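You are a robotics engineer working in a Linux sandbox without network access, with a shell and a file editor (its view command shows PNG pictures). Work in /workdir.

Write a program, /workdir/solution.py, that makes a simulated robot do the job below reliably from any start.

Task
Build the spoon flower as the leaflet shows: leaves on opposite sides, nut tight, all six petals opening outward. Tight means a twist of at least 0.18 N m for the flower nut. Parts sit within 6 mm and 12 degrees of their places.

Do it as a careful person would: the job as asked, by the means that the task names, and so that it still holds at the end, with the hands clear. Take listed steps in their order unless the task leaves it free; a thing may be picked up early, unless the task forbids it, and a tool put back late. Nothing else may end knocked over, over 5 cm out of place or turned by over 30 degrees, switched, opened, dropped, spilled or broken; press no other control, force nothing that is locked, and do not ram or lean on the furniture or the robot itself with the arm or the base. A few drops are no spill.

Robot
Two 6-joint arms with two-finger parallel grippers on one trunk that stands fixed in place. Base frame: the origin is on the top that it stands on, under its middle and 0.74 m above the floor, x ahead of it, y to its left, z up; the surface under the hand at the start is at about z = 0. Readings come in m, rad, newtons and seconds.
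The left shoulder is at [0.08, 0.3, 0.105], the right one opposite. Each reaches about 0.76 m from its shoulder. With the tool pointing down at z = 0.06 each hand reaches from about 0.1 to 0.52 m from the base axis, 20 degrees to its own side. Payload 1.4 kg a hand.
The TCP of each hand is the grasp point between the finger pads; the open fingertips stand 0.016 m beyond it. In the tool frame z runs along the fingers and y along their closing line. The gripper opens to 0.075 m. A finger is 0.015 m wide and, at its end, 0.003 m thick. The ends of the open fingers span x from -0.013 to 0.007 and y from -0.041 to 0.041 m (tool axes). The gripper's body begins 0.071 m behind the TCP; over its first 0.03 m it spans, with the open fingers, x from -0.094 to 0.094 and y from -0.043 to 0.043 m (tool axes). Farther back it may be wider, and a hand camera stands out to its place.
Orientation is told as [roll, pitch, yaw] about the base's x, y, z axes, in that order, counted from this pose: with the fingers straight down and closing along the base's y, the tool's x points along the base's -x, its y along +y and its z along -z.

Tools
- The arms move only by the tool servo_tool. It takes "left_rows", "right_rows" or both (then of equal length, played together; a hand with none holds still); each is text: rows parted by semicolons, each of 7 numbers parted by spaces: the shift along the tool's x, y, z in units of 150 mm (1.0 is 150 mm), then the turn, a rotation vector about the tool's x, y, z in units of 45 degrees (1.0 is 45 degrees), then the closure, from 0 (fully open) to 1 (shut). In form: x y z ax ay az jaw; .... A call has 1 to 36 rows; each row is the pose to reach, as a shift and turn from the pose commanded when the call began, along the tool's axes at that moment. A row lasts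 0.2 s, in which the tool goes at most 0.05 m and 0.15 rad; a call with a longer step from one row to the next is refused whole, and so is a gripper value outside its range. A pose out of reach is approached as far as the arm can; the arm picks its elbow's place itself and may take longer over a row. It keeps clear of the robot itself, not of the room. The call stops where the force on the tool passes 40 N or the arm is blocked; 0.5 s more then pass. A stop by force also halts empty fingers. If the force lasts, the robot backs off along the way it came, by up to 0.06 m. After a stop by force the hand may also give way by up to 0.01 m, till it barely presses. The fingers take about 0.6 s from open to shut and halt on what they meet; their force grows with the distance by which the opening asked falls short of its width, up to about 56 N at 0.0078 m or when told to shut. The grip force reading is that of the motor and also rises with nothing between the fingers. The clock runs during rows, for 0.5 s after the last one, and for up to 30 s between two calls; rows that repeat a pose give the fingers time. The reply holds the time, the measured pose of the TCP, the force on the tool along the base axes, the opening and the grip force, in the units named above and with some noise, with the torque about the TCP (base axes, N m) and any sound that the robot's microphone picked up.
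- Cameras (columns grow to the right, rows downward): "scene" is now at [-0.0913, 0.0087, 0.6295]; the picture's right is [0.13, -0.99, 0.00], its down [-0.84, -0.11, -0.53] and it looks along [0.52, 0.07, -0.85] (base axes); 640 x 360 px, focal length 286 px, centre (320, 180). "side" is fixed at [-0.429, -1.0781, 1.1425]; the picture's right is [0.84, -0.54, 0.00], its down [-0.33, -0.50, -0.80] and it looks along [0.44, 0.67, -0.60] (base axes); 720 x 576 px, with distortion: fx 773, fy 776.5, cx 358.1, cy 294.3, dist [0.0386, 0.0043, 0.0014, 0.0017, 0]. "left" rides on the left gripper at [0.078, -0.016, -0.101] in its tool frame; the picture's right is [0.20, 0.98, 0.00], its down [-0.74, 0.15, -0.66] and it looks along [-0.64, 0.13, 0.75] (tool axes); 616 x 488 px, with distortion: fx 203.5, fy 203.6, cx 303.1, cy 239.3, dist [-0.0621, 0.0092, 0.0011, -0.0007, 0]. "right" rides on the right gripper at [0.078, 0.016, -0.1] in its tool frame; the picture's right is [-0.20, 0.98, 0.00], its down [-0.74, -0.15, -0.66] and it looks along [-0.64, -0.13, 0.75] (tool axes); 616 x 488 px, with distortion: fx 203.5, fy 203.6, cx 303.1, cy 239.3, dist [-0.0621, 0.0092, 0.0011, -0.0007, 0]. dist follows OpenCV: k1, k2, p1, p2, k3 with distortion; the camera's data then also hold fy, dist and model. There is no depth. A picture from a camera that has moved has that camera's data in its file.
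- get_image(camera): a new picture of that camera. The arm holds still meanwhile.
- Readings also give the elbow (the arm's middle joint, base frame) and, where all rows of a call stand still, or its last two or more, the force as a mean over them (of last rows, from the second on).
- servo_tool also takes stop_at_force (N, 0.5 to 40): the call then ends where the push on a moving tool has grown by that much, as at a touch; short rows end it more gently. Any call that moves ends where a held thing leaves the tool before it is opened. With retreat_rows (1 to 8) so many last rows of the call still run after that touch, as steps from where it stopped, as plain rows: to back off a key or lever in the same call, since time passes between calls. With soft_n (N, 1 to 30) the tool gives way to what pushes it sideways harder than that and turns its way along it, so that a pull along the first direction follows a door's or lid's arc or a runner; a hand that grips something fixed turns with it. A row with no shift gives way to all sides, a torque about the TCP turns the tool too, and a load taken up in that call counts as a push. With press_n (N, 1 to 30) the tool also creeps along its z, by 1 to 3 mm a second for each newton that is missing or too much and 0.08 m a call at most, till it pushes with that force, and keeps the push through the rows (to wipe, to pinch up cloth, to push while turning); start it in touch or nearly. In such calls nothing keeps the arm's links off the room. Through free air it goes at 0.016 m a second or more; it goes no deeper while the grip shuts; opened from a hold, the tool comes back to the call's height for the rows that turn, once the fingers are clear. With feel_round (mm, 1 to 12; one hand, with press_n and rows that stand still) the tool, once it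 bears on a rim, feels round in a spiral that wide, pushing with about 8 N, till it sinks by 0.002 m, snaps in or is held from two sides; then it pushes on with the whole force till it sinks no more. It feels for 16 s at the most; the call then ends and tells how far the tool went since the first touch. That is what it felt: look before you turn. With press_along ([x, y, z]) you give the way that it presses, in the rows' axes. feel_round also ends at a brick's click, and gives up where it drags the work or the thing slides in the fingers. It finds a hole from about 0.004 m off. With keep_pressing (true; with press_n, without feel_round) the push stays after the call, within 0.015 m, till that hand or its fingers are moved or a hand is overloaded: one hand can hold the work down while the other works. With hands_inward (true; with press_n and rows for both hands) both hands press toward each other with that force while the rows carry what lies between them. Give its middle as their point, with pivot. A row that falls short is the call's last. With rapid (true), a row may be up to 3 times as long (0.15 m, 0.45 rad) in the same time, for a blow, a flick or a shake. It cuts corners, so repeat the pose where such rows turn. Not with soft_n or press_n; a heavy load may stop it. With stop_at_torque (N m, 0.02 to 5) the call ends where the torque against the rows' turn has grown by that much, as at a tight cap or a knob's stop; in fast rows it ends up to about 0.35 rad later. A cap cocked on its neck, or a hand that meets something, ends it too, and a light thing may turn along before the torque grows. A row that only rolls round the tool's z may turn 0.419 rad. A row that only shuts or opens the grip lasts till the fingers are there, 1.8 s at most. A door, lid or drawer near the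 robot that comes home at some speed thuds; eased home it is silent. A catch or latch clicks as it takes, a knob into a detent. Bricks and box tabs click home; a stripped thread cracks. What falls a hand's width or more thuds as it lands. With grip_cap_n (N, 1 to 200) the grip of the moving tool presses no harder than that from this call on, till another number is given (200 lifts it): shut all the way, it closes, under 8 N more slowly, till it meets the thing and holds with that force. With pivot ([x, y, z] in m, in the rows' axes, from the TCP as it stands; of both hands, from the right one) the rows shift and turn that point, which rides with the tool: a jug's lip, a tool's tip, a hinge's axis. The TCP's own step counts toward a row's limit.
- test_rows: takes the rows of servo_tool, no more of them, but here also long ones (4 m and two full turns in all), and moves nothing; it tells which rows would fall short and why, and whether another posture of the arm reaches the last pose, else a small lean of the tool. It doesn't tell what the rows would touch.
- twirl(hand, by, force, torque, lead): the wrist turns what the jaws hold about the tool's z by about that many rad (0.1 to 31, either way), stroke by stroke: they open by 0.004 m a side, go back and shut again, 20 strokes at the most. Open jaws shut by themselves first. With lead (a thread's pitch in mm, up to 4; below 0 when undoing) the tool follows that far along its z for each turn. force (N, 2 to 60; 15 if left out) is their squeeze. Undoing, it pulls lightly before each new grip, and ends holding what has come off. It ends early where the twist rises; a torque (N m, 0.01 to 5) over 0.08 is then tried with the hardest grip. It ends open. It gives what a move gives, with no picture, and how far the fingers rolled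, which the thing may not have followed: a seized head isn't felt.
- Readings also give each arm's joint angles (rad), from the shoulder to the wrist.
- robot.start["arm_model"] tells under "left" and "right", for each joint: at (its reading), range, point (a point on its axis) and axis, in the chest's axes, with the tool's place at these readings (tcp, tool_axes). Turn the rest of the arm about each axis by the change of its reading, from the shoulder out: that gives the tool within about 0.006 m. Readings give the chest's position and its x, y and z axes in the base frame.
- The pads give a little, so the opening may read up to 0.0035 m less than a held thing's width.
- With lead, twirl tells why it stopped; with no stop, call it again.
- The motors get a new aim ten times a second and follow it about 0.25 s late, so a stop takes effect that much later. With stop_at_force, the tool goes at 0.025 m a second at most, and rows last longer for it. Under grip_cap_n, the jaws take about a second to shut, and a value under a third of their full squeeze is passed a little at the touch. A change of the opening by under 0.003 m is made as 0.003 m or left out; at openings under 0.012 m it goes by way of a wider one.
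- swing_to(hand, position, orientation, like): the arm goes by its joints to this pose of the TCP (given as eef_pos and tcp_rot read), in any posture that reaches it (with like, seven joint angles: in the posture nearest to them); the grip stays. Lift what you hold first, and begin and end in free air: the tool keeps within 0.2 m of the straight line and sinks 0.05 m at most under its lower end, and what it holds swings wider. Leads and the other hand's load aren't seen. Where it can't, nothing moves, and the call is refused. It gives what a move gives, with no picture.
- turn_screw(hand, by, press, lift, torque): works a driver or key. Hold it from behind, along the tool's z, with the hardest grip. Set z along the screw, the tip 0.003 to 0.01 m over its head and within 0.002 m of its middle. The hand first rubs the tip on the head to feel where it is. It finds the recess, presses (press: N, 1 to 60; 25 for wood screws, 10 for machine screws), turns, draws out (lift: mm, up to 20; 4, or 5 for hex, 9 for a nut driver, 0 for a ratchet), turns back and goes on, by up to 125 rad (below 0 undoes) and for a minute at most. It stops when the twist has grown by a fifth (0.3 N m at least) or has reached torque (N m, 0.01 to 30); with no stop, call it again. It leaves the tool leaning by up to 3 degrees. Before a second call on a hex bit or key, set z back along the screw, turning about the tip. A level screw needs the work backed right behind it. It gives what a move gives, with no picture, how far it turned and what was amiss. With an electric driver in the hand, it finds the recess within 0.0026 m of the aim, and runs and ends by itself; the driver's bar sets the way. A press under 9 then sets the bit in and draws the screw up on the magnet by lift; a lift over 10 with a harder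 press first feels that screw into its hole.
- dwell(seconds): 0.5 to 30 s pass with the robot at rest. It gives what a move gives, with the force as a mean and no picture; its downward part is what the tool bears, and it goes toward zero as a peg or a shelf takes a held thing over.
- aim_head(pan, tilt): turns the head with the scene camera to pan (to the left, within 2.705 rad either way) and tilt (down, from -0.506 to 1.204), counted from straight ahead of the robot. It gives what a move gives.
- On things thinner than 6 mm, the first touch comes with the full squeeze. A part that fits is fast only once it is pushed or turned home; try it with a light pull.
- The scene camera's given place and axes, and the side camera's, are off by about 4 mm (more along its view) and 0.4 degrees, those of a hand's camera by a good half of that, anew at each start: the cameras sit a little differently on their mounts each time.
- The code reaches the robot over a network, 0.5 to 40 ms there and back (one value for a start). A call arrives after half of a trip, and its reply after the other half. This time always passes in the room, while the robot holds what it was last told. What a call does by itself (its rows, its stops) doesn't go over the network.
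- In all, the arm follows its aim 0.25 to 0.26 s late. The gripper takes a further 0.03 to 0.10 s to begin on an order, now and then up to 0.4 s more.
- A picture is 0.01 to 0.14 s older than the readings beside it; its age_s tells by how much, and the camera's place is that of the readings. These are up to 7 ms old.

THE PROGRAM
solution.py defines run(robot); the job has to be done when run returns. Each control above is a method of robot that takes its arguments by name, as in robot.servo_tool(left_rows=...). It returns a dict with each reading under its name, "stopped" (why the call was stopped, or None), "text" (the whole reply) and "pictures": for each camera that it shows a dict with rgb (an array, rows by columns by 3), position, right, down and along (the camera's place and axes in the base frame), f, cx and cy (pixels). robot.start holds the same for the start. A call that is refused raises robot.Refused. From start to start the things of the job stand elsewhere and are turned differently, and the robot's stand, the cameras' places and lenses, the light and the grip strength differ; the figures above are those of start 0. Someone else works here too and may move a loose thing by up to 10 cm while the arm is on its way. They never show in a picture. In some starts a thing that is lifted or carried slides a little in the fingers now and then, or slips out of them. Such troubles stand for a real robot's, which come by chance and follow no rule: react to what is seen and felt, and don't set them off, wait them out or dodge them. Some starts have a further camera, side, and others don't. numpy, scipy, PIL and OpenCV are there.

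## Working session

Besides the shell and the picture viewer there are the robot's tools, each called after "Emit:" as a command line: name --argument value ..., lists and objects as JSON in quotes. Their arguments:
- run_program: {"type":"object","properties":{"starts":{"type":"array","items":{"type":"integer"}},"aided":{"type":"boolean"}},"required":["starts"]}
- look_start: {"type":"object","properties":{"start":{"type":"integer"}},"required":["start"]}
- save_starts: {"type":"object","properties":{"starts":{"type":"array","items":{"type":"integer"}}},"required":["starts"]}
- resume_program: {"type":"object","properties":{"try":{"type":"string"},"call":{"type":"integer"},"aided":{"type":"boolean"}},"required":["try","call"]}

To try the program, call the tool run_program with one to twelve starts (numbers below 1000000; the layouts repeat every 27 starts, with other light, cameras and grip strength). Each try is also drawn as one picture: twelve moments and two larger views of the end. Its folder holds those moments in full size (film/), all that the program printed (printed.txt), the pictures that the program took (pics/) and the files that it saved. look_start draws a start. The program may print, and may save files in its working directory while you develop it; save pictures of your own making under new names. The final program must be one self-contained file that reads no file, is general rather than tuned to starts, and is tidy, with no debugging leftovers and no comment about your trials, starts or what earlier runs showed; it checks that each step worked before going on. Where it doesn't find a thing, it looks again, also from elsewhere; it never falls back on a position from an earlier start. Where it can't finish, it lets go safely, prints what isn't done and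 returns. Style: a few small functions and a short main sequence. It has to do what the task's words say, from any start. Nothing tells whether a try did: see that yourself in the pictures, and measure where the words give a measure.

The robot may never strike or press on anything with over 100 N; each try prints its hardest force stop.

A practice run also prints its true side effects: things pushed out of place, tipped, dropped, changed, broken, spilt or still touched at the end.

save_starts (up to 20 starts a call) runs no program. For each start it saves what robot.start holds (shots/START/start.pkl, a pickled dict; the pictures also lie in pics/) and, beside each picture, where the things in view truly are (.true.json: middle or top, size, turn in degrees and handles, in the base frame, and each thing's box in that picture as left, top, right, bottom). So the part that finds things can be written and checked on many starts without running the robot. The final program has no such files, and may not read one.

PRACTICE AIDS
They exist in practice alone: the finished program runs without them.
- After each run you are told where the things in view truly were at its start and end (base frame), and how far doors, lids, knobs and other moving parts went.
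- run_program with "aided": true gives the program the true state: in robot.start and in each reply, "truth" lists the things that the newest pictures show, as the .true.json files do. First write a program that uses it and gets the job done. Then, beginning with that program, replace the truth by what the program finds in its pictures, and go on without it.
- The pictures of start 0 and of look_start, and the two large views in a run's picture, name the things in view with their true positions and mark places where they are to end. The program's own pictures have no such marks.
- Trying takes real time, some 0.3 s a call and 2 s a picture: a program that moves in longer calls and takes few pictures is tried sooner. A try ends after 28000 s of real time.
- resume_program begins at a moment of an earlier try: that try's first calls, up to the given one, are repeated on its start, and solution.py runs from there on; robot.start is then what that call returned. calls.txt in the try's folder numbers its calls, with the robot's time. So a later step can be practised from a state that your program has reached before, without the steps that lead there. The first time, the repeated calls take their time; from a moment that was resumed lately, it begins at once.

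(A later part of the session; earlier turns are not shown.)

View /workdir/v/scenes0.png

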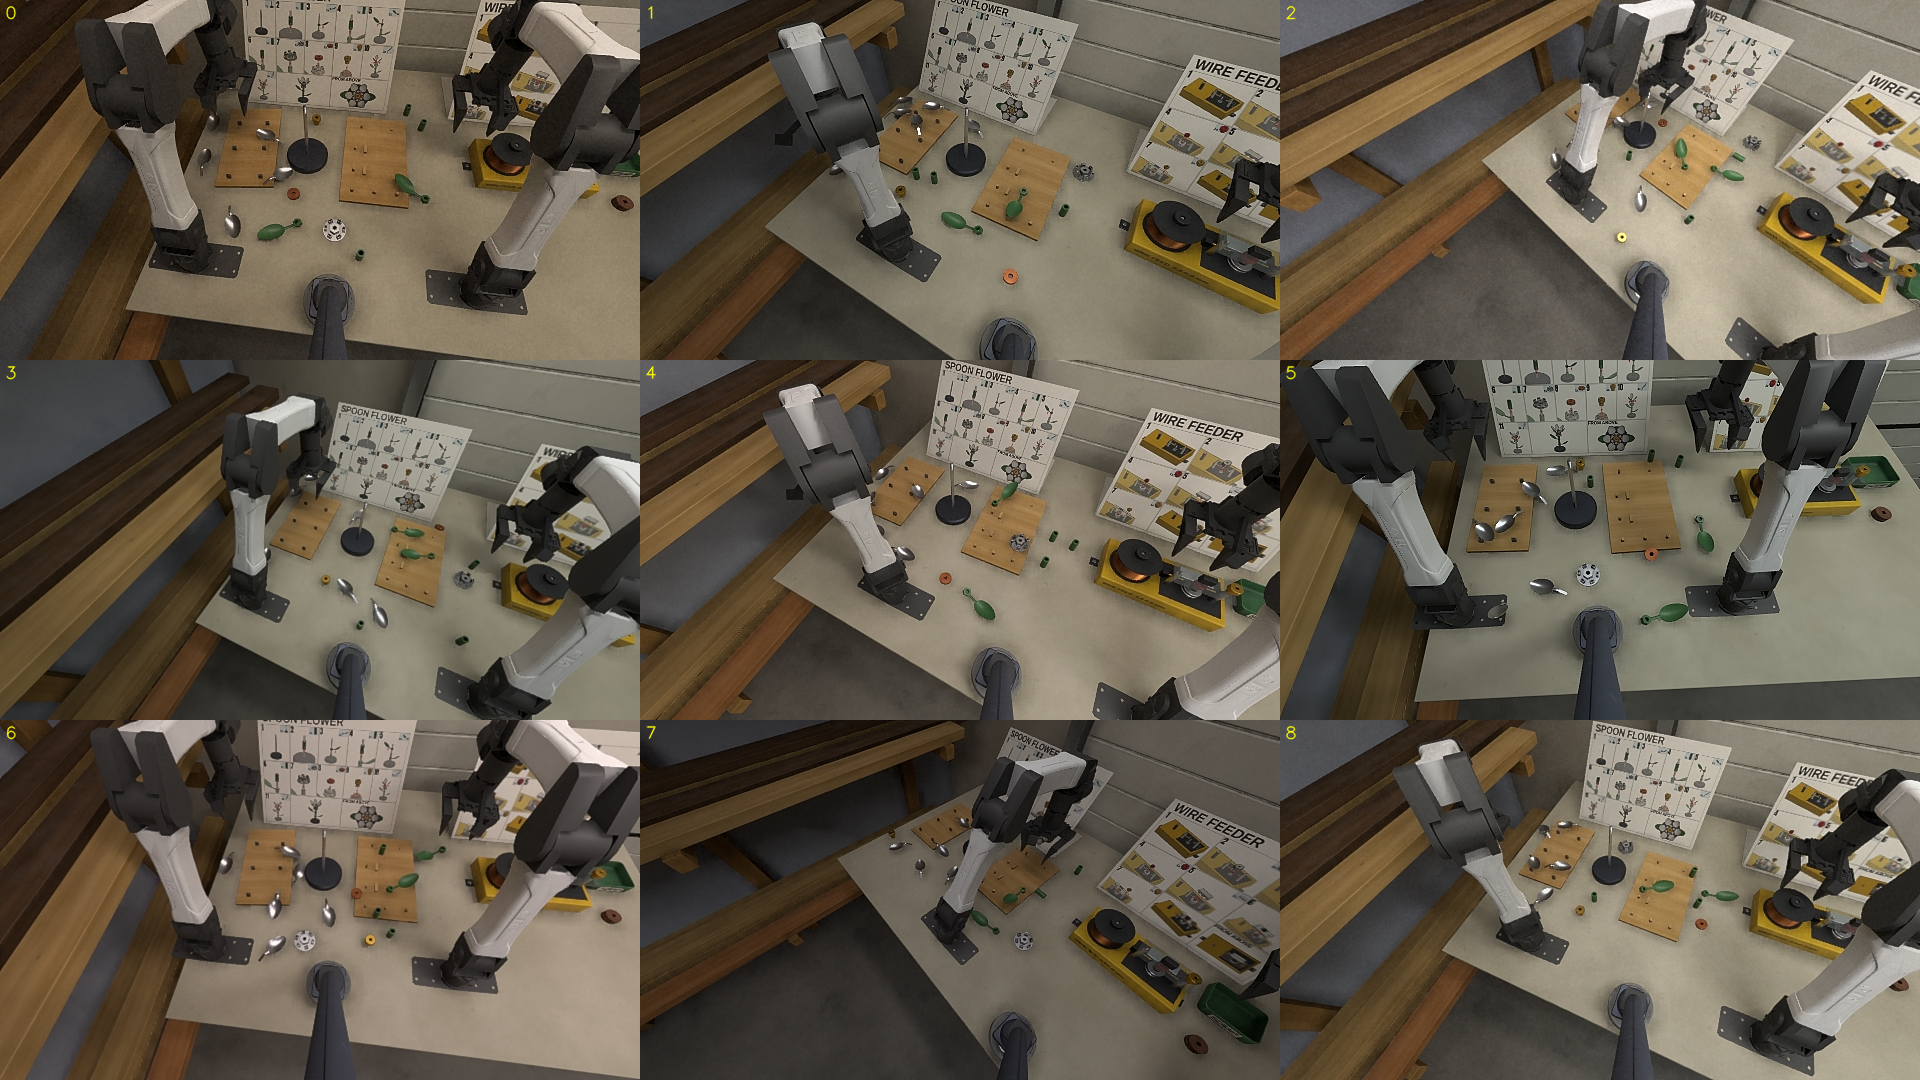

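View /workdir/v/scenes1.png

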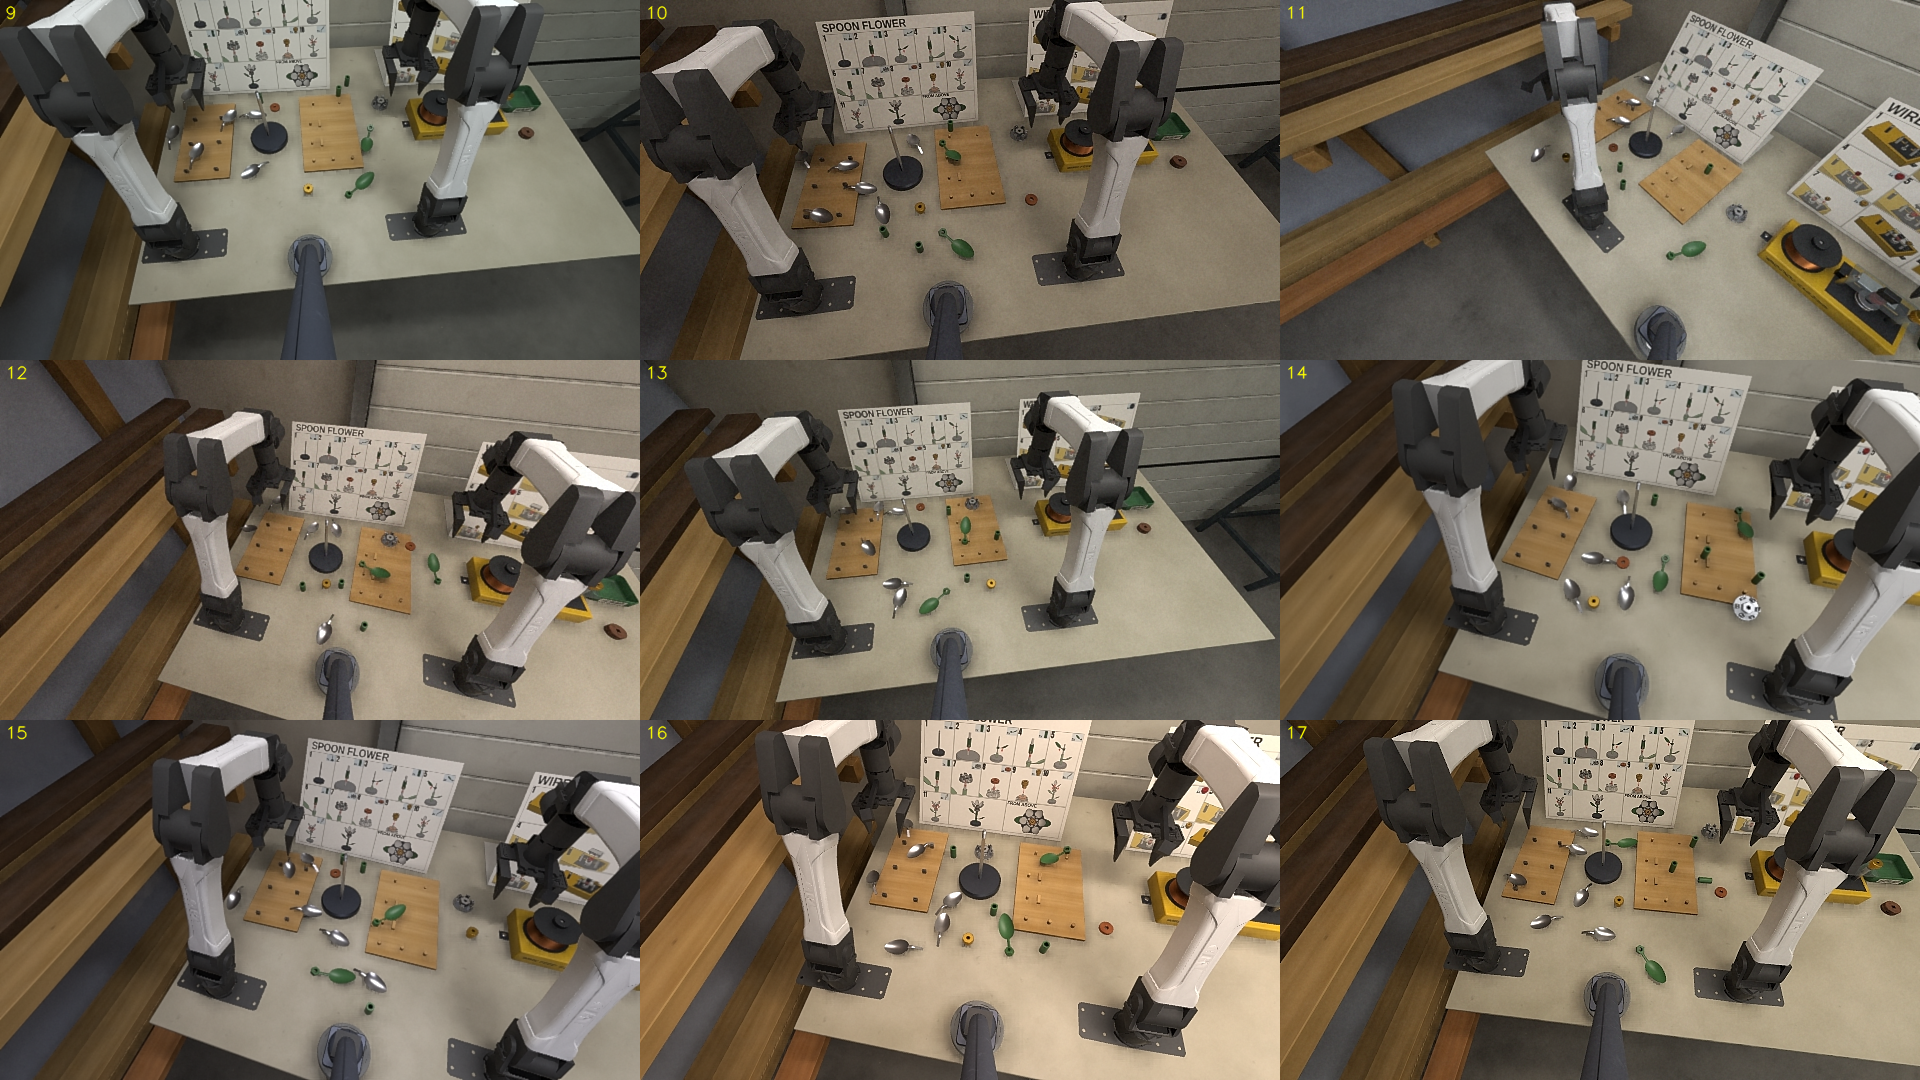

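View /workdir/v/scenes2.png

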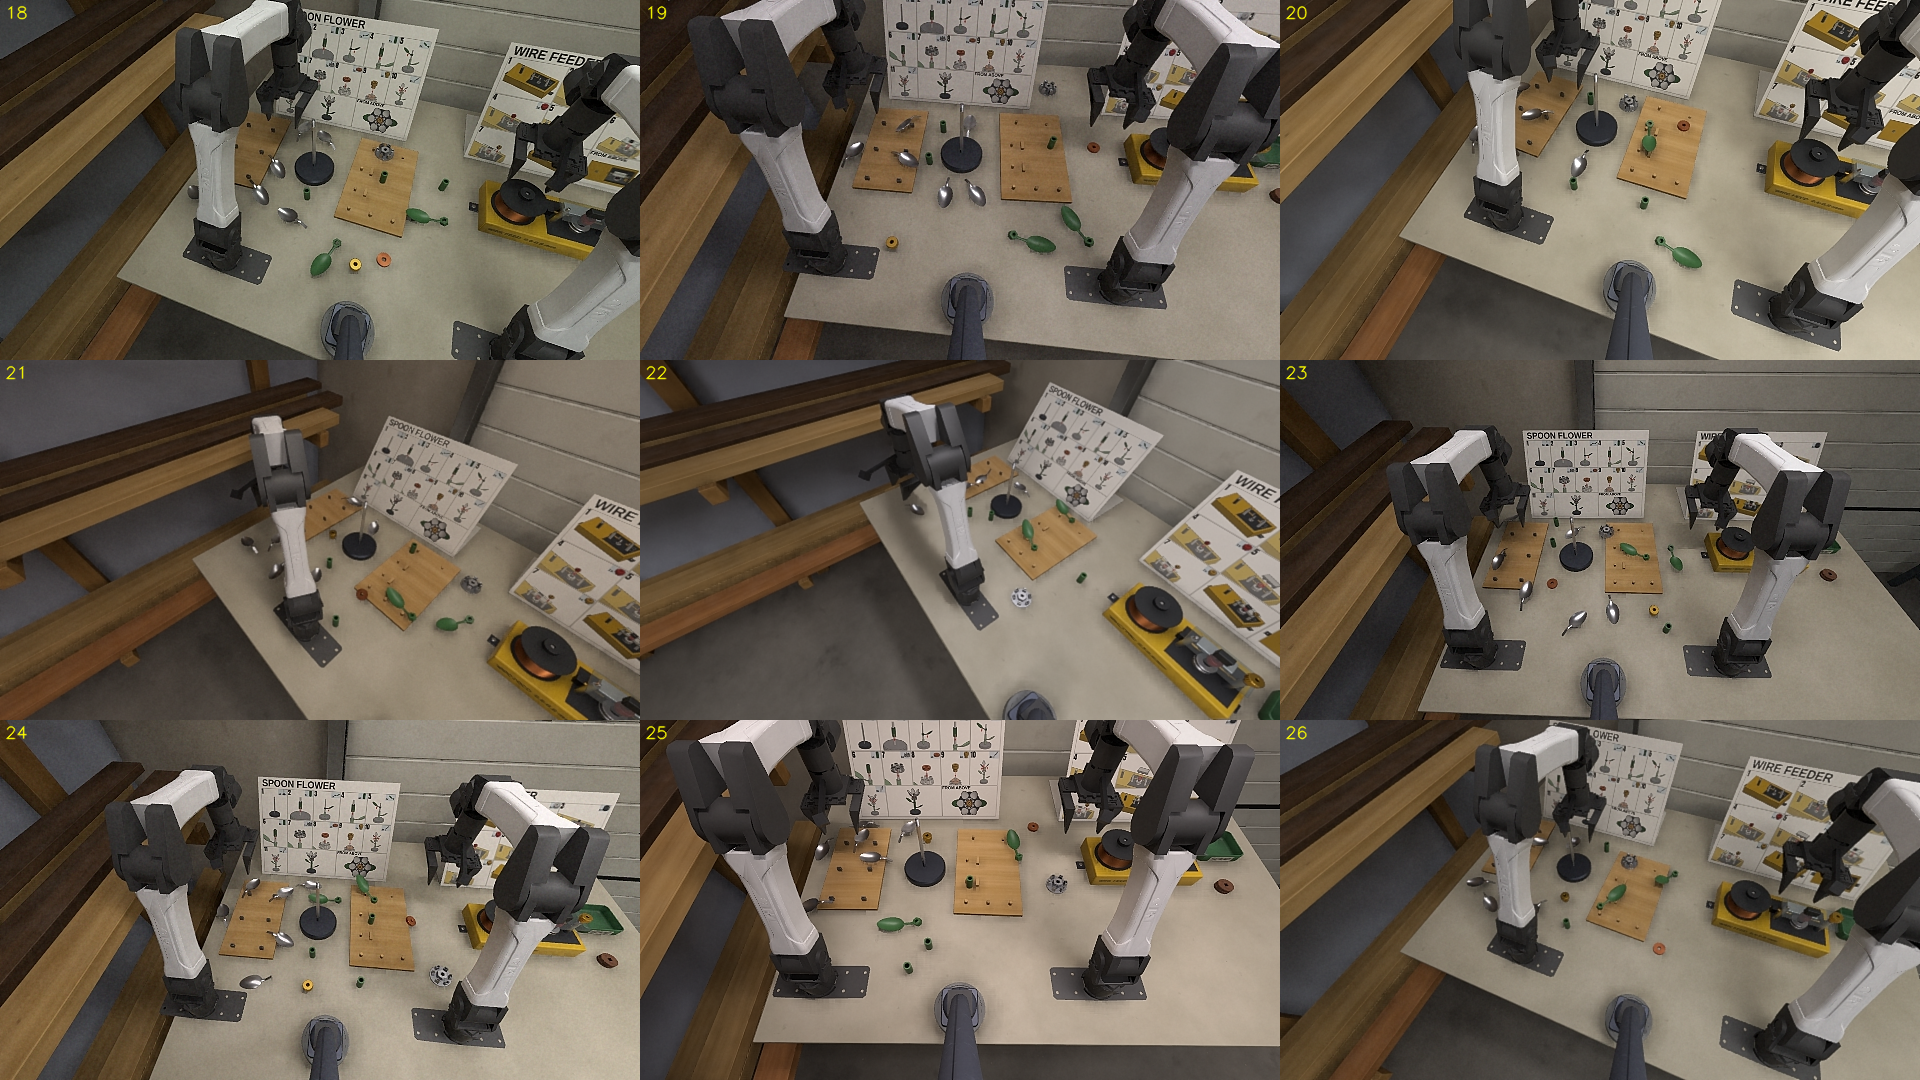

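```bash
cd /workdir; cat > truth.py <<'E'
import json,glob,sys
def things(s):
    T={}
    for f in sorted(glob.glob(f'/workdir/shots/{s}/pics/*.true.json')):
        for t in json.load(open(f))['things']:
            T[(t['name'],tuple(t['centre']))]=t
    return sorted(T.values(),key=lambda t:t['name'])
if __name__=='__main__':
  for s in sys.argv[1:]:
    print('--',s)
    for t in things(s):
        print('  %-13s'%t['name'],t['centre'],'yaw',t['yaw'],'tilt',t['tilt'],{k:v for k,v in t.items() if k not in('name','centre','yaw','tilt','box','size','foot_top_z')} or '')
E
python3 truth.py 1 2 3 4 5 6 7; python3 - <<'E'
import sys; sys.path.insert(0,'/workdir')
from truth import *
import collections
S=collections.Counter()
for s in range(27):
    for t in things(s): S[(t['name'],tuple(t['size']))]+=1
print(S)
E
```

```text
-- 1
  centre disc   [0.13, 0.052, 0.004] yaw 177.0 tilt 0 
  flower nut    [0.18, 0.379, 0.013] yaw 11.0 tilt 0 
  petal holder  [0.482, 0.002, 0.009] yaw 86.0 tilt 0 
  roller guard  [0.368, -0.33, 0.106] yaw -90.0 tilt 0 
  shaft nut     [0.368, -0.33, 0.082] yaw -90.0 tilt 0 
  spoon leaf    [0.294, 0.113, 0.026] yaw -179.0 tilt 13 
  spoon leaf    [0.184, 0.204, 0.012] yaw 96.0 tilt 20 
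  spoon petal   [0.401, 0.487, 0.013] yaw 44.0 tilt 58 
  spoon petal   [0.493, 0.481, 0.011] yaw 122.0 tilt 48 
  spoon petal   [0.174, 0.569, 0.003] yaw 161.0 tilt 58 
  spoon petal   [0.409, 0.567, 0.011] yaw -66.0 tilt 50 
  spoon petal   [0.482, 0.332, 0.003] yaw 60.0 tilt 58 
  spoon petal   [0.468, 0.604, 0.0] yaw -64.0 tilt 41 
  stem sleeve   [0.334, 0.009, 0.018] yaw -8.0 tilt 0 
  stem sleeve   [0.257, 0.33, 0.018] yaw -46.0 tilt 0 
  stem sleeve   [0.244, 0.379, 0.018] yaw 150.0 tilt 0 
-- 2
  centre disc   [0.459, 0.269, 0.004] yaw -127.0 tilt 0 
  flower nut    [0.047, 0.114, 0.013] yaw -120.0 tilt 0 
  petal holder  [0.585, -0.001, 0.009] yaw -58.0 tilt 0 
  roller guard  [0.368, -0.33, 0.106] yaw -90.0 tilt 0 
  shaft nut     [0.368, -0.33, 0.082] yaw -90.0 tilt 0 
  spoon leaf    [0.416, 0.004, 0.014] yaw -65.0 tilt 31 
  spoon leaf    [0.374, 0.14, 0.028] yaw 46.0 tilt 9 
  spoon petal   [0.204, 0.441, 0.003] yaw -2.0 tilt 58 
  spoon petal   [0.182, 0.355, 0.003] yaw 180.0 tilt 58 
  spoon petal   [0.496, 0.365, 0.008] yaw -34.0 tilt 130 
  spoon petal   [0.107, 0.435, 0.003] yaw -131.0 tilt 58 
  spoon petal   [0.346, 0.38, 0.018] yaw -73.0 tilt 52 
  spoon petal   [0.176, 0.149, 0.003] yaw -144.0 tilt 58 
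  stem sleeve   [0.263, 0.263, 0.018] yaw -123.0 tilt 0 
  stem sleeve   [0.5, 0.005, 0.008] yaw 63.0 tilt 90 
  stem sleeve   [0.209, 0.01, 0.018] yaw -18.0 tilt 0 
-- 3
  centre disc   [0.527, -0.145, 0.009] yaw -175.0 tilt 22 
  flower nut    [0.186, 0.134, 0.013] yaw -84.0 tilt 0 
  petal board   [0.37, 0.28, 0.012] yaw -90.0 tilt 0 
  petal holder  [0.355, -0.237, 0.009] yaw -85.0 tilt 0 
  spool nut     [0.38, -0.4, 0.098] yaw -90.0 tilt 0 
  spoon leaf    [0.455, -0.047, 0.022] yaw -81.0 tilt 20 
  spoon leaf    [0.378, -0.093, 0.022] yaw 107.0 tilt 20 
  spoon petal   [0.16, -0.031, 0.003] yaw -139.0 tilt 58 
  spoon petal   [0.592, 0.352, 0.003] yaw 122.0 tilt 58 
  spoon petal   [0.498, 0.381, 0.003] yaw 159.0 tilt 58 
  spoon petal   [0.177, 0.338, 0.003] yaw 16.0 tilt 58 
  spoon petal   [0.186, 0.065, 0.003] yaw 59.0 tilt 58 
  spoon petal   [0.464, 0.129, 0.003] yaw -21.0 tilt 58 
  stem sleeve   [0.412, -0.257, 0.018] yaw 81.0 tilt 0 
  stem sleeve   [0.169, -0.241, 0.018] yaw -133.0 tilt 0 
  stem sleeve   [0.104, 0.003, 0.018] yaw -78.0 tilt 0 
-- 4
  centre disc   [0.15, 0.205, 0.004] yaw 56.0 tilt 0 
  flower nut    [0.197, 0.594, 0.013] yaw -91.0 tilt 0 
  petal holder  [0.335, 0.072, 0.019] yaw -172.0 tilt 0 
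  roller guard  [0.368, -0.33, 0.106] yaw -90.0 tilt 0 
  shaft nut     [0.368, -0.33, 0.082] yaw -90.0 tilt 0 
  spoon leaf    [0.126, 0.098, 0.012] yaw -110.0 tilt 20 
  spoon leaf    [0.472, 0.174, 0.032] yaw -24.0 tilt 2 
  spoon petal   [0.47, 0.309, 0.003] yaw -60.0 tilt 58 
  spoon petal   [0.16, 0.352, 0.003] yaw -89.0 tilt 58 
  spoon petal   [0.371, 0.437, 0.014] yaw -147.0 tilt 60 
  spoon petal   [0.401, 0.583, 0.003] yaw 173.0 tilt 58 
  spoon petal   [0.259, 0.536, 0.012] yaw -13.0 tilt 51 
  spoon petal   [0.181, 0.44, 0.003] yaw 59.0 tilt 58 
  stem sleeve   [0.397, -0.006, 0.018] yaw -118.0 tilt 0 
  stem sleeve   [0.395, -0.064, 0.018] yaw -141.0 tilt 0 
  stem sleeve   [0.306, -0.009, 0.018] yaw 102.0 tilt 0 
-- 5
  centre disc   [0.175, -0.134, 0.01] yaw -61.0 tilt 23 
  flower nut    [0.454, 0.031, 0.013] yaw 98.0 tilt 0 
  petal board   [0.335, 0.232, 0.012] yaw -91.0 tilt 0 
  petal holder  [0.132, 0.017, 0.009] yaw 83.0 tilt 0 
  spool nut     [0.33, -0.45, 0.098] yaw -90.0 tilt 0 
  spoon leaf    [0.032, -0.143, 0.012] yaw -78.0 tilt 20 
  spoon leaf    [0.224, -0.27, 0.012] yaw -177.0 tilt 20 
  spoon petal   [0.365, 0.153, 0.011] yaw 43.0 tilt 48 
  spoon petal   [0.28, 0.209, 0.013] yaw 133.0 tilt 58 
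  spoon petal   [0.103, 0.108, 0.003] yaw 72.0 tilt 58 
  spoon petal   [0.441, 0.085, 0.003] yaw 89.0 tilt 58 
  spoon petal   [0.26, 0.276, 0.013] yaw -137.0 tilt 58 
  spoon petal   [0.045, 0.196, 0.049] yaw -175.0 tilt 1 
  stem sleeve   [0.391, 0.005, 0.018] yaw 129.0 tilt 0 
  stem sleeve   [0.465, -0.168, 0.028] yaw -35.0 tilt 0 
  stem sleeve   [0.45, -0.246, 0.018] yaw -89.0 tilt 0 
-- 6
  centre disc   [0.251, -0.054, 0.014] yaw -151.0 tilt 0 
  flower nut    [0.118, -0.094, 0.013] yaw 51.0 tilt 0 
  petal board   [0.325, 0.213, 0.012] yaw -84.0 tilt 0 
  petal holder  [0.104, 0.07, 0.009] yaw -160.0 tilt 0 
  spool nut     [0.33, -0.45, 0.098] yaw -90.0 tilt 0 
  spoon leaf    [0.418, -0.274, 0.012] yaw 119.0 tilt 20 
  spoon leaf    [0.295, -0.18, 0.022] yaw -57.0 tilt 20 
  spoon petal   [0.371, 0.162, 0.013] yaw -105.0 tilt 58 
  spoon petal   [0.32, 0.333, 0.003] yaw 174.0 tilt 58 
  spoon petal   [0.196, 0.162, 0.011] yaw 155.0 tilt 73 
  spoon petal   [0.073, 0.149, 0.003] yaw -39.0 tilt 58 
  spoon petal   [0.305, 0.119, 0.008] yaw -9.0 tilt 130 
  spoon petal   [0.19, 0.019, 0.003] yaw -166.0 tilt 58 
  stem sleeve   [0.191, -0.108, 0.028] yaw 131.0 tilt 0 
  stem sleeve   [0.143, -0.146, 0.018] yaw 49.0 tilt 0 
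  stem sleeve   [0.402, -0.123, 0.028] yaw 101.0 tilt 0 
-- 7
  centre disc   [0.221, 0.373, 0.009] yaw 60.0 tilt 20 
  flower nut    [0.159, 0.771, 0.013] yaw -138.0 tilt 0 
  guard nut     [0.368, -0.178, 0.108] yaw -90.0 tilt 0 
  petal holder  [0.208, 0.138, 0.009] yaw -39.0 tilt 0 
  spoon leaf    [0.297, 0.256, 0.026] yaw 178.0 tilt 12 
  spoon leaf    [0.165, 0.253, 0.012] yaw 97.0 tilt 20 
  spoon petal   [0.257, 0.589, 0.007] yaw -90.0 tilt 67 
  spoon petal   [0.152, 0.703, 0.003] yaw 157.0 tilt 58 
  spoon petal   [0.206, 0.464, 0.003] yaw 23.0 tilt 58 
  spoon petal   [0.412, 0.646, 0.013] yaw -94.0 tilt 58 
  spoon petal   [0.464, 0.491, 0.003] yaw -171.0 tilt 58 
  spoon petal   [0.144, 0.56, 0.003] yaw 58.0 tilt 58 
  stem parts board [0.375, 0.315, 0.011] yaw -90.0 tilt 0 
  stem sleeve   [0.378, 0.211, 0.008] yaw 179.0 tilt 90 
  stem sleeve   [0.495, 0.447, 0.018] yaw -164.0 tilt 0 
  stem sleeve   [0.548, 0.184, 0.018] yaw 163.0 tilt 0 
Counter({('spoon petal', (0.044, 0.036, 0.077)): 162, ('stem sleeve', (0.016, 0.016, 0.036)): 81, ('spoon leaf', (0.095, 0.036, 0.046)): 54, ('centre disc', (0.03, 0.03, 0.008)): 27, ('flower nut', (0.025, 0.025, 0.026)): 27, ('petal holder', (0.052, 0.052, 0.018)): 27, ('spool nut', (0.031, 0.031, 0.015)): 19, ('petal board', (0.15, 0.27, 0.023)): 16, ('roller guard', (0.12, 0.056, 0.022)): 6, ('shaft nut', (0.023, 0.023, 0.018)): 4, ('guard nut', (0.024, 0.024, 0.019)): 4, ('wire spool', (0.097, 0.097, 0.045)): 3, ('stem parts board', (0.17, 0.28, 0.022)): 1, ('scrap tray', (0.11, 0.09, 0.03)): 1})
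```

Emit:
look_start --start 5

```text
time_s: 0.0
left_eef_pos: [0.3985, 0.2941, 0.122]
left_tcp_rot: [-0.01, 0.002, 0.007]
left_contact_force: [-0.4, -0.3, 0.0]
left_wrist_torque: [-0.02, 0.03, 0.02]
left_finger_gap: 0.075
left_finger_force: 0.0
left_joint angles: [0.01, 0.435, 0.0, 1.307, 1.401, 1.56, 0.016]
left_elbow: [0.1911, 0.2988, 0.3442]
right_eef_pos: [0.3987, -0.295, 0.1275]
right_tcp_rot: [0.011, 0.0, -0.003]
right_contact_force: [-0.2, -0.2, 0.1]
right_wrist_torque: [0.01, 0.0, 0.01]
right_finger_gap: 0.075
right_finger_force: 0.0
right_joint angles: [0.009, 0.436, 0.0, 1.283, 1.422, 1.56, 0.012]
right_elbow: [0.191, -0.2991, 0.344]
chest position: [0.0001, -0.0002, 0.1049]
chest axes: [[1.0, 0.0, 0.0], [0.0, 1.0, 0.0], [0.0, 0.0, 1.0]]
head pan, tilt: [-0.044, 1.093]
pictures: runs/003_start5/pics/000_scene.png, runs/003_start5/pics/000_right.png, runs/003_start5/pics/000_left.png, runs/003_start5/pics/000_side.png
```

View /workdir/runs/003_start5/pics/000_side.png

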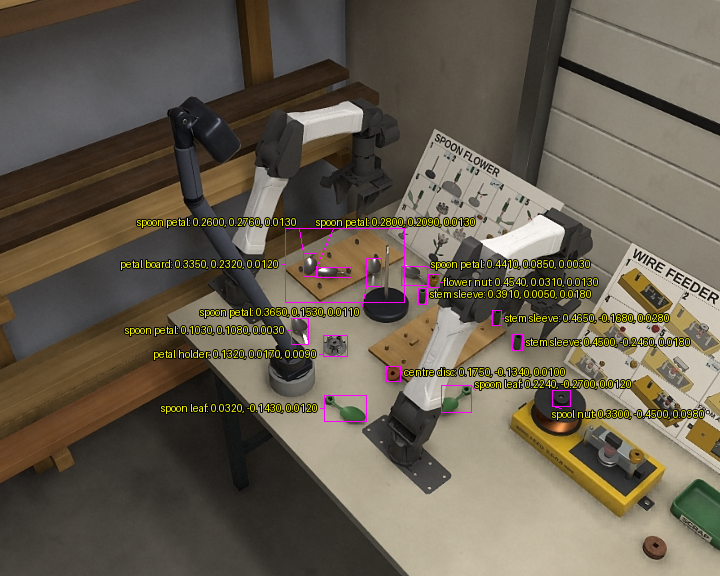

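```bash
cd /workdir; python3 truth.py 8 9 10 11 12 13 14 15 16 17 18 19 20 21 22 23 24 25 26 | grep -v -E "spool|roller|shaft|guard|scrap" | awk '{printf "%s\n",$0}' | python3 -c "
import sys
out=[]
for l in sys.stdin:
    if l.startswith('--'): out.append('\n'+l.strip()); continue
    l=l.strip().replace('spoon ','').replace('stem ','').replace('centre ','').replace('flower ','').replace('petal holder','holder').replace('.0 tilt','/').replace(' yaw ','').replace('0.','.').replace(', ',',')
    out.append(' '.join(l.split()))
print('; '.join(out))"
```

```text
-- 8; disc [.286,-.115,.004]-155/ 0; nut [.186,.214,.013]22/ 0; holder [.476,.179,.009]25/ 0; leaf [.399,-.145,.012]-76/ 20; leaf [.345,.036,.023]-48/ 34; petal [.138,.426,.003]-108/ 58; petal [.303,.349,.013]-69/ 58; petal [.435,.471,.007]53/ 67; petal [.295,.435,.011]-132/ 48; petal [.186,.341,.003]-17/ 58; petal [.486,.398,.013]113/ 58; sleeve [.438,-.052,.028]138/ 0; sleeve [.242,.194,.018]-165/ 0; sleeve [.339,-.089,.018]-79/ 0; 
-- 9; disc [.48,.078,.004]-6/ 0; nut [.177,-.008,.013]16/ 0; petal board [.37,.28,.012]-90/ 0; holder [.469,-.263,.009]-150/ 0; leaf [.18,-.148,.012]-54/ 20; leaf [.33,-.198,.012]160/ 20; petal [.45,.148,.003]-91/ 58; petal [.542,.364,.003]-5/ 58; petal [.431,.22,.013]-27/ 58; petal [.39,.384,.003]-4/ 58; petal [.256,.135,.003]122/ 58; petal [.31,.302,.013]-14/ 58; sleeve [.509,.124,.018]-124/ 0; sleeve [.563,-.166,.018]-175/ 0; sleeve [.509,-.13,.028]79/ 0; 
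-- 10; disc [.239,-.238,.004]17/ 0; nut [.239,.051,.013]65/ 0; petal board [.355,.287,.012]-92/ 0; holder [.472,-.259,.009]16/ 0; leaf [.141,-.029,.012]-136/ 20; leaf [.411,-.04,.027]-157/ 15; petal [.251,.307,.013]-115/ 58; petal [.321,.21,.007]-95/ 67; petal [.393,.26,.013]-80/ 58; petal [.254,.15,.003]-164/ 58; petal [.441,.38,.007]33/ 67; petal [.468,.06,.003]27/ 58; sleeve [.505,-.051,.028]0/ 0; sleeve [.185,.138,.018]-33/ 0; sleeve [.137,.056,.018]21/ 0; 
-- 11; disc [.272,.454,.004]75/ 0; nut [.125,.508,.013]95/ 0; holder [.376,.059,.009]80/ 0; leaf [.184,.078,.012]-23/ 20; leaf [.144,.386,.012]-140/ 20; petal [.274,.671,.003]170/ 58; petal [.606,.649,.003]-70/ 58; petal [.078,.584,.003]-164/ 58; petal [.358,.525,.015]-44/ 61; petal [.484,.371,.003]1/ 58; petal [.454,.572,.013]-44/ 58; sleeve [.228,.373,.018]68/ 0; sleeve [.42,.196,.028]146/ 0; sleeve [.191,.32,.018]-87/ 0; 
-- 12; disc [.412,-.166,.014]75/ 0; nut [.215,.072,.013]-20/ 0; petal board [.32,.28,.012]-90/ 0; holder [.423,-.097,.019]-138/ 0; leaf [.289,-.057,.029]-116/ 7; leaf [.347,-.241,.012]8/ 20; petal [.407,.169,.003]-18/ 58; petal [.096,.045,.003]166/ 58; petal [.365,.392,.0]-95/ 41; petal [.14,.365,.003]-54/ 58; petal [.512,.337,.003]-23/ 58; petal [.441,.089,.003]-154/ 58; sleeve [.191,.136,.018]139/ 0; sleeve [.225,.03,.018]-152/ 0; sleeve [.119,-.048,.018]29/ 0; 
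-- 13; disc [.493,.072,.004]42/ 0; nut [.162,-.128,.013]-1/ 0; petal board [.37,.28,.012]-90/ 0; holder [.479,-.117,.019]-72/ 0; leaf [.133,.035,.012]126/ 20; leaf [.356,-.077,.024]-10/ 17; petal [.335,.243,.014]-131/ 59; petal [.198,.142,.003]85/ 58; petal [.483,.219,.013]0/ 58; petal [.141,.138,.003]-18/ 58; petal [.494,.34,.011]-104/ 48; petal [.476,.161,.003]-88/ 58; sleeve [.444,-.029,.028]3/ 0; sleeve [.322,-.176,.028]160/ 0; sleeve [.189,-.062,.018]-88/ 0; 
-- 14; disc [.267,.048,.004]-95/ 0; nut [.145,.09,.013]-46/ 0; petal board [.325,.248,.012]-96/ 0; holder [.213,-.238,.017]152/ 19; leaf [.257,-.048,.012]176/ 20; leaf [.449,-.235,.022]-166/ 20; petal [.192,.024,.003]-177/ 58; petal [.156,.139,.003]38/ 58; petal [.388,.244,.014]80/ 60; petal [.499,.248,.01]179/ 56; petal [.462,.085,.003]17/ 58; petal [.26,.107,.003]92/ 58; sleeve [.286,-.26,.028]20/ 0; sleeve [.326,-.141,.028]-36/ 0; sleeve [.474,.001,.018]-144/ 0; 
-- 15; disc [.458,.137,.004]25/ 0; nut [.355,-.245,.013]81/ 0; petal board [.366,.259,.012]-88/ 0; holder [.453,-.229,.009]160/ 0; leaf [.151,.062,.012]-84/ 20; leaf [.344,-.037,.022]-43/ 20; petal [.434,.273,.013]-159/ 58; petal [.302,.177,.007]-79/ 67; petal [.47,.221,.013]51/ 58; petal [.166,-.022,.003]-111/ 58; petal [.292,.38,.003]-178/ 58; petal [.25,.086,.003]-105/ 58; sleeve [.097,-.033,.018]138/ 0; sleeve [.508,.127,.018]164/ 0; sleeve [.492,.061,.018]29/ 0; 
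-- 16; disc [.278,-.271,.004]42/ 0; nut [.186,.047,.013]-173/ 0; petal board [.378,.233,.012]-90/ 0; holder [.464,.047,.009]-165/ 0; leaf [.217,-.039,.013]4/ 29; leaf [.471,-.147,.022]130/ 20; petal [.145,.189,.003]98/ 58; petal [.207,.114,.003]0/ 58; petal [.308,.316,.007]14/ 67; petal [.279,.112,.003]-35/ 58; petal [.516,.285,.007]42/ 67; petal [.433,.221,.013]139/ 58; sleeve [.273,-.001,.018]112/ 0; sleeve [.437,.13,.018]-124/ 0; sleeve [.196,-.125,.018]-50/ 0; 
-- 17; disc [.313,-.29,.004]80/ 0; nut [.246,-.009,.013]73/ 0; petal board [.363,.231,.012]-94/ 0; holder [.541,-.281,.009]22/ 0; leaf [.459,.001,.012]-85/ 20; leaf [.088,-.096,.012]-142/ 20; petal [.174,.174,.003]115/ 58; petal [.417,.144,.007]-95/ 67; petal [.265,.09,.003]157/ 58; petal [.152,.036,.003]-91/ 58; petal [.289,.291,.011]-115/ 48; petal [.489,.117,.007]-85/ 67; sleeve [.347,-.247,.008]-180/ 90; sleeve [.47,-.218,.028]-138/ 0; sleeve [.369,-.153,.028]-141/ 0; 
-- 18; disc [.169,-.04,.004]53/ 0; nut [.13,.018,.013]9/ 0; holder [.474,.023,.019]-139/ 0; leaf [.306,-.118,.012]95/ 20; leaf [.13,.084,.012]162/ 20; petal [.198,.195,.003]75/ 58; petal [.239,.307,.007]-125/ 67; petal [.176,.449,.003]63/ 58; petal [.475,.197,.003]52/ 58; petal [.332,.299,.007]-130/ 67; petal [.486,.278,.003]-4/ 58; sleeve [.268,.182,.018]-38/ 0; sleeve [.412,-.146,.018]-136/ 0; sleeve [.377,.008,.028]-74/ 0; 
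-- 19; disc [.419,-.307,.004]58/ 0; nut [.103,.172,.013]32/ 0; petal board [.37,.23,.012]-90/ 0; holder [.637,-.197,.009]-161/ 0; leaf [.184,-.235,.012]33/ 20; leaf [.139,-.131,.012]-105/ 20; petal [.246,.072,.003]177/ 58; petal [.329,.191,.013]-116/ 58; petal [.253,.003,.003]-145/ 58; petal [.462,.033,.003]-2/ 58; petal [.335,.334,.003]-22/ 58; petal [.446,.201,.015]179/ 62; sleeve [.441,.103,.018]-150/ 0; sleeve [.405,-.189,.028]-145/ 0; sleeve [.331,.126,.018]-102/ 0; 
-- 20; disc [.438,-.02,.014]-147/ 0; nut [.154,.365,.013]-101/ 0; holder [.473,.14,.009]-83/ 0; leaf [.369,.056,.023]-166/ 17; leaf [.106,-.077,.012]-106/ 20; petal [.31,.481,.003]18/ 58; petal [.205,.394,.003]-72/ 58; petal [.416,.462,.01]-67/ 50; petal [.346,.359,.013]123/ 58; petal [.248,.196,.003]177/ 58; petal [.226,.481,.003]19/ 58; sleeve [.444,.243,.018]134/ 0; sleeve [.187,.019,.018]-127/ 0; sleeve [.18,.188,.018]-121/ 0; 
-- 21; disc [.232,.267,.013]-11/ 37; nut [.327,.482,.013]-103/ 0; holder [.488,.085,.009]-176/ 0; leaf [.346,.058,.012]150/ 20; leaf [.282,.179,.022]79/ 20; petal [.174,.59,.003]21/ 58; petal [.119,.493,.003]-168/ 58; petal [.495,.559,.013]-74/ 58; petal [.168,.393,.003]31/ 58; petal [.104,.636,.003]90/ 58; petal [.466,.421,.003]-157/ 58; sleeve [.237,.402,.018]137/ 0; sleeve [.461,.267,.028]-21/ 0; sleeve [.123,.258,.018]-127/ 0; 
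-- 22; disc [.147,.471,.004]-79/ 0; nut [.134,.384,.013]-155/ 0; holder [.173,.209,.009]-91/ 0; leaf [.501,.358,.022]73/ 20; leaf [.324,.343,.03]70/ 5; petal [.387,.663,.018]-170/ 130; petal [.176,.55,.003]45/ 58; petal [.224,.669,.007]176/ 67; petal [.468,.531,.003]88/ 58; petal [.088,.666,.003]-69/ 58; petal [.304,.649,.013]153/ 58; sleeve [.345,.156,.018]109/ 0; sleeve [.234,.535,.018]-53/ 0; sleeve [.282,.481,.018]-92/ 0; 
-- 23; disc [.26,.159,.004]58/ 0; nut [.177,-.135,.013]5/ 0; petal board [.374,.289,.012]-91/ 0; holder [.465,-.002,.019]115/ 0; leaf [.361,-.224,.012]-173/ 20; leaf [.375,-.094,.023]62/ 18; petal [.517,.36,.004]-71/ 60; petal [.34,.337,.014]-173/ 61; petal [.186,-.021,.003]-169/ 58; petal [.142,.081,.003]-42/ 58; petal [.469,.109,.003]131/ 58; petal [.217,.23,.01]-6/ 49; sleeve [.504,.181,.018]0/ 0; sleeve [.408,.177,.018]167/ 0; sleeve [.131,-.164,.018]34/ 0; 
-- 24; disc [.338,-.228,.011]165/ 26; nut [.118,.052,.013]159/ 0; petal board [.32,.23,.012]-90/ 0; holder [.179,-.285,.009]-40/ 0; leaf [.398,.031,.012]90/ 20; leaf [.431,-.097,.034]42/ 2; petal [.398,.17,.014]-32/ 60; petal [.124,.186,.008]104/ 130; petal [.313,.331,.003]27/ 58; petal [.417,.274,.013]-24/ 58; petal [.451,.09,.003]-89/ 58; petal [.248,.147,.007]-111/ 67; sleeve [.139,-.077,.018]179/ 0; sleeve [.323,-.109,.028]117/ 0; sleeve [.208,.05,.018]-107/ 0; 
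-- 25; disc [.519,-.215,.004]-156/ 0; nut [.462,.095,.013]-166/ 0; petal board [.37,.28,.012]-90/ 0; holder [.315,-.252,.009]-32/ 0; leaf [.197,.145,.012]96/ 20; leaf [.434,-.151,.022]9/ 20; petal [.496,.159,.003]-26/ 58; petal [.246,.361,.007]100/ 67; petal [.519,.287,.004]118/ 60; petal [.389,.23,.011]91/ 48; petal [.431,.383,.003]166/ 58; petal [.452,.284,.013]-15/ 58; sleeve [.086,.112,.018]22/ 0; sleeve [.141,.072,.018]-142/ 0; sleeve [.304,-.023,.028]31/ 0; 
-- 26; disc [.194,-.024,.004]-127/ 0; nut [.244,.27,.013]77/ 0; holder [.44,.137,.019]-91/ 0; leaf [.286,.142,.028]-29/ 12; leaf [.418,.013,.021]147/ 4; petal [.182,.336,.003]160/ 58; petal [.404,.457,.013]-61/ 58; petal [.156,.476,.003]-122/ 58; petal [.522,.546,.007]-49/ 67; petal [.204,.539,.003]112/ 58; petal [.47,.335,.003]152/ 58; sleeve [.166,.228,.018]-87/ 0; sleeve [.158,.403,.018]165/ 0; sleeve [.471,.226,.018]69/ 0
```

```bash
cd /workdir; cat > lib0.py <<'E'
import numpy as np, pickle, os, time
from scipy.spatial.transform import Rotation as Rot
R0=np.diag([-1.,1,-1])
def rpy2R(r): return Rot.from_euler('xyz',r).as_matrix()@R0
def R2rpy(R): return Rot.from_matrix(R@R0).as_euler('xyz')
class Arm:
    def __init__(s,robot,h):
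        s.r=robot; s.h=h; s.last=robot.start
        s.p=np.array(robot.start[h+'_eef_pos']); s.R=rpy2R(robot.start[h+'_tcp_rot']); s.jaw=0.
    def rows(s,p,R,jaw,step=0.04,astep=0.13,hold=1):
        d=s.R.T@(np.array(p)-s.p); w=Rot.from_matrix(s.R.T@R).as_rotvec()
        n=max(1,int(np.ceil(max(np.linalg.norm(d)/step,np.linalg.norm(w)/astep))))
        ts=list(np.arange(1,n+1)/n)+[1]*hold
        return ';'.join(' '.join('%.5f'%v for v in [*(d*t/0.15),*(w*t/(np.pi/4)),jaw]) for t in ts)
    def go(s,p,R=None,jaw=None,step=0.04,hold=1,**k):
        R=s.R if R is None else R; jaw=s.jaw if jaw is None else jaw
        r=s.r.servo_tool(**{s.h+'_rows':s.rows(p,R,jaw,step,hold=hold)},**k)
        s.p=np.array(p,float); s.R=R; s.jaw=jaw; s.last=r
        return r
E
cat lib0.py > solution.py; cat >> solution.py <<'E'
def run(robot):
    print(os.getcwd(), os.listdir('.'), os.path.exists('/workdir/lib0.py'), os.cpu_count())
    print([a for a in dir(robot) if not a.startswith('_')])
    A=Arm(robot,'right'); L=Arm(robot,'left')
    r=A.go([0.40,-0.25,0.3]); print(r.keys(), r['pictures'].keys()); print(r['text'])
    r=robot.aim_head(pan=0.1,tilt=0.6); print(r['text'], r['pictures'].keys())
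    r=robot.get_image(camera='scene'); print(r['text'])
    for y,z in [(-0.05,0.3),(-0.05,0.2)]:
        r=A.go([0.50,y,z],rpy2R([0,-0.45,0])); print(r['text'])
        robot.get_image(camera='right')
    A.go([0.40,-0.25,0.3],rpy2R([0,0,0]))
    L.go([0.40,0.3,0.3])
    for y,z in [(0.17,0.3),(0.17,0.22),(0.05,0.3)]:
        r=L.go([0.52,y,z],rpy2R([0,-0.45,0])); print(r['text'])
        robot.get_image(camera='left')
E
```

```text
(no output)
```

Emit:
run_program --starts '[0]' --aided true

```text
start 0: the program ran to its end; ended at 13 s after 15 calls; force stops 0; side effects: none; picture: runs/004_start0/film.png
truly, at the start (base frame, m): stem sleeve middle [0.497, -0.215, 0.018], turned -169.0 degrees; stem sleeve middle [0.552, -0.175, 0.018], turned -29.0 degrees; stem sleeve middle [0.102, -0.057, 0.018], turned 176.0 degrees; spoon leaf middle [0.283, -0.175, 0.02], turned 62.0 degrees; spoon leaf middle [0.145, 0.128, 0.012], turned 118.0 degrees; petal holder middle [0.159, 0.003, 0.009], turned 32.0 degrees; centre disc middle [0.242, 0.113, 0.004], turned 105.0 degrees; spoon petal middle [0.285, 0.16, 0.007], turned -47.0 degrees; spoon petal middle [0.583, 0.395, 0.003], turned 104.0 degrees; spoon petal middle [0.459, 0.385, 0.003], turned -178.0 degrees; spoon petal middle [0.406, 0.206, 0.011], turned 72.0 degrees; spoon petal middle [0.152, 0.245, 0.003], turned -154.0 degrees; spoon petal middle [0.309, 0.367, 0.003], turned 9.0 degrees; flower nut middle [0.484, 0.087, 0.013], turned 99.0 degrees; spool nut middle [0.38, -0.4, 0.098], turned -90.0 degrees; petal board middle [0.379, 0.256, 0.012], turned -83.0 degrees
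truly, at the end (base frame, m): stem sleeve middle [0.497, -0.215, 0.018], turned -169.0 degrees; stem sleeve middle [0.552, -0.175, 0.018], turned -29.0 degrees; stem sleeve middle [0.102, -0.057, 0.018], turned 176.0 degrees; spoon leaf middle [0.283, -0.175, 0.02], turned 62.0 degrees; spoon leaf middle [0.145, 0.128, 0.012], turned 118.0 degrees; petal holder middle [0.159, 0.003, 0.009], turned 32.0 degrees; centre disc middle [0.242, 0.113, 0.004], turned 105.0 degrees; spoon petal middle [0.285, 0.16, 0.007], turned -47.0 degrees; spoon petal middle [0.583, 0.395, 0.003], turned 104.0 degrees; spoon petal middle [0.459, 0.385, 0.003], turned -178.0 degrees; spoon petal middle [0.406, 0.206, 0.011], turned 72.0 degrees; spoon petal middle [0.152, 0.245, 0.003], turned -154.0 degrees; spoon petal middle [0.309, 0.367, 0.003], turned 9.0 degrees; flower nut middle [0.484, 0.087, 0.013], turned 99.0 degrees; spool nut middle [0.38, -0.4, 0.098], turned -90.0 degrees; wire spool middle [0.38, -0.4, 0.068], turned -90.0 degrees
t_wrist_torque: [0.04, 0.07, -0.07]
left_finger_gap: 0.0751
left_finger_force: 0.0
left_joint angles: [0.305, 0.604, 0.0, 0.922, 1.199, 1.689, 0.267]
left_elbow: [0.2221, 0.2489, 0.3222]
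right_eef_pos: [0.3972, -0.2883, 0.1397]
right_tcp_rot: [-0.009, 0.023, -0.01]
right_contact_force: [-1.9, -0.1, -2.2]
right_wrist_torque: [-0.04, -0.07, -0.08]
right_finger_gap: 0.0751
right_finger_force: 0.1
right_joint angles: [0.033, 0.459, 0.0, 1.203, 1.503, 1.58, 0.044]
right_elbow: [0.1971, -0.2949, 0.3421]
left joints allow a turn about the tool's z of: [2.443, -1.745]
chest position: [0.0002, 0.0001, 0.105]
chest axes: [[1.0, 0.0, 0.0], [0.0, 1.0, 0.0], [0.0, 0.0, 1.0]]
head pan, tilt: [0.099, 0.6]
time_s: 11.4
left_eef_pos: [0.5178, 0.1647, 0.0729]
left_tcp_rot: [0.004, -0.426, -0.012]
left_contact_force: [3.1, -1.5, 1.7]
left_wrist_torque: [-0.02, 0.09, -0.03]
left_finger_gap: 0.0751
left_finger_force: 0.0
left_joint angles: [0.305, 0.599, 0.0, 1.264, 0.871, 1.693, 0.269]
left_elbow: [0.221, 0.249, 0.323]
right_eef_pos: [0.3973, -0.2882, 0.1399]
right_tcp_rot: [-0.009, 0.023, -0.01]
right_contact_force: [-0.3, 1.5, -2.2]
right_wrist_torque: [-0.06, -0.03, -0.06]
right_finger_gap: 0.0751
right_finger_force: 0.1
right_joint angles: [0.033, 0.459, 0.0, 1.203, 1.503, 1.58, 0.044]
right_elbow: [0.1971, -0.2949, 0.3421]
left joints allow a turn about the tool's z of: [2.443, -1.745]
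chest position: [0.0002, 0.0001, 0.105]
chest axes: [[1.0, 0.0, 0.0], [0.0, 1.0, 0.0], [0.0, 0.0, 1.0]]
head pan, tilt: [0.099, 0.6]
time_s: 12.8
left_eef_pos: [0.5285, 0.0582, 0.1596]
left_tcp_rot: [-0.052, -0.52, 0.002]
left_contact_force: [-2.2, 0.8, 0.0]
left_wrist_torque: [-0.05, -0.08, -0.04]
left_finger_gap: 0.0751
left_finger_force: 0.1
left_joint angles: [0.503, 0.944, 0.0, 0.318, 1.391, 1.766, 0.442]
left_elbow: [0.265, 0.1871, 0.26]
left hand out of reach, approached as far as the arm can: row 4 (row 4: the arm can't take that pose from this posture; short by 0.021 m and 0.0 rad)
right_eef_pos: [0.3973, -0.2882, 0.14]
right_tcp_rot: [-0.009, 0.021, -0.01]
right_contact_force: [-0.5, 0.6, -1.8]
right_wrist_torque: [-0.04, -0.06, -0.04]
right_finger_gap: 0.0751
right_finger_force: 0.1
right_joint angles: [0.033, 0.459, 0.0, 1.203, 1.503, 1.58, 0.044]
right_elbow: [0.1971, -0.2949, 0.3421]
left joints allow a turn about the tool's z of: [0.0, -1.571]
chest position: [0.0002, 0.0001, 0.105]
chest axes: [[1.0, 0.0, 0.0], [0.0, 1.0, 0.0], [0.0, 0.0, 1.0]]
head pan, tilt: [0.099, 0.6]
```

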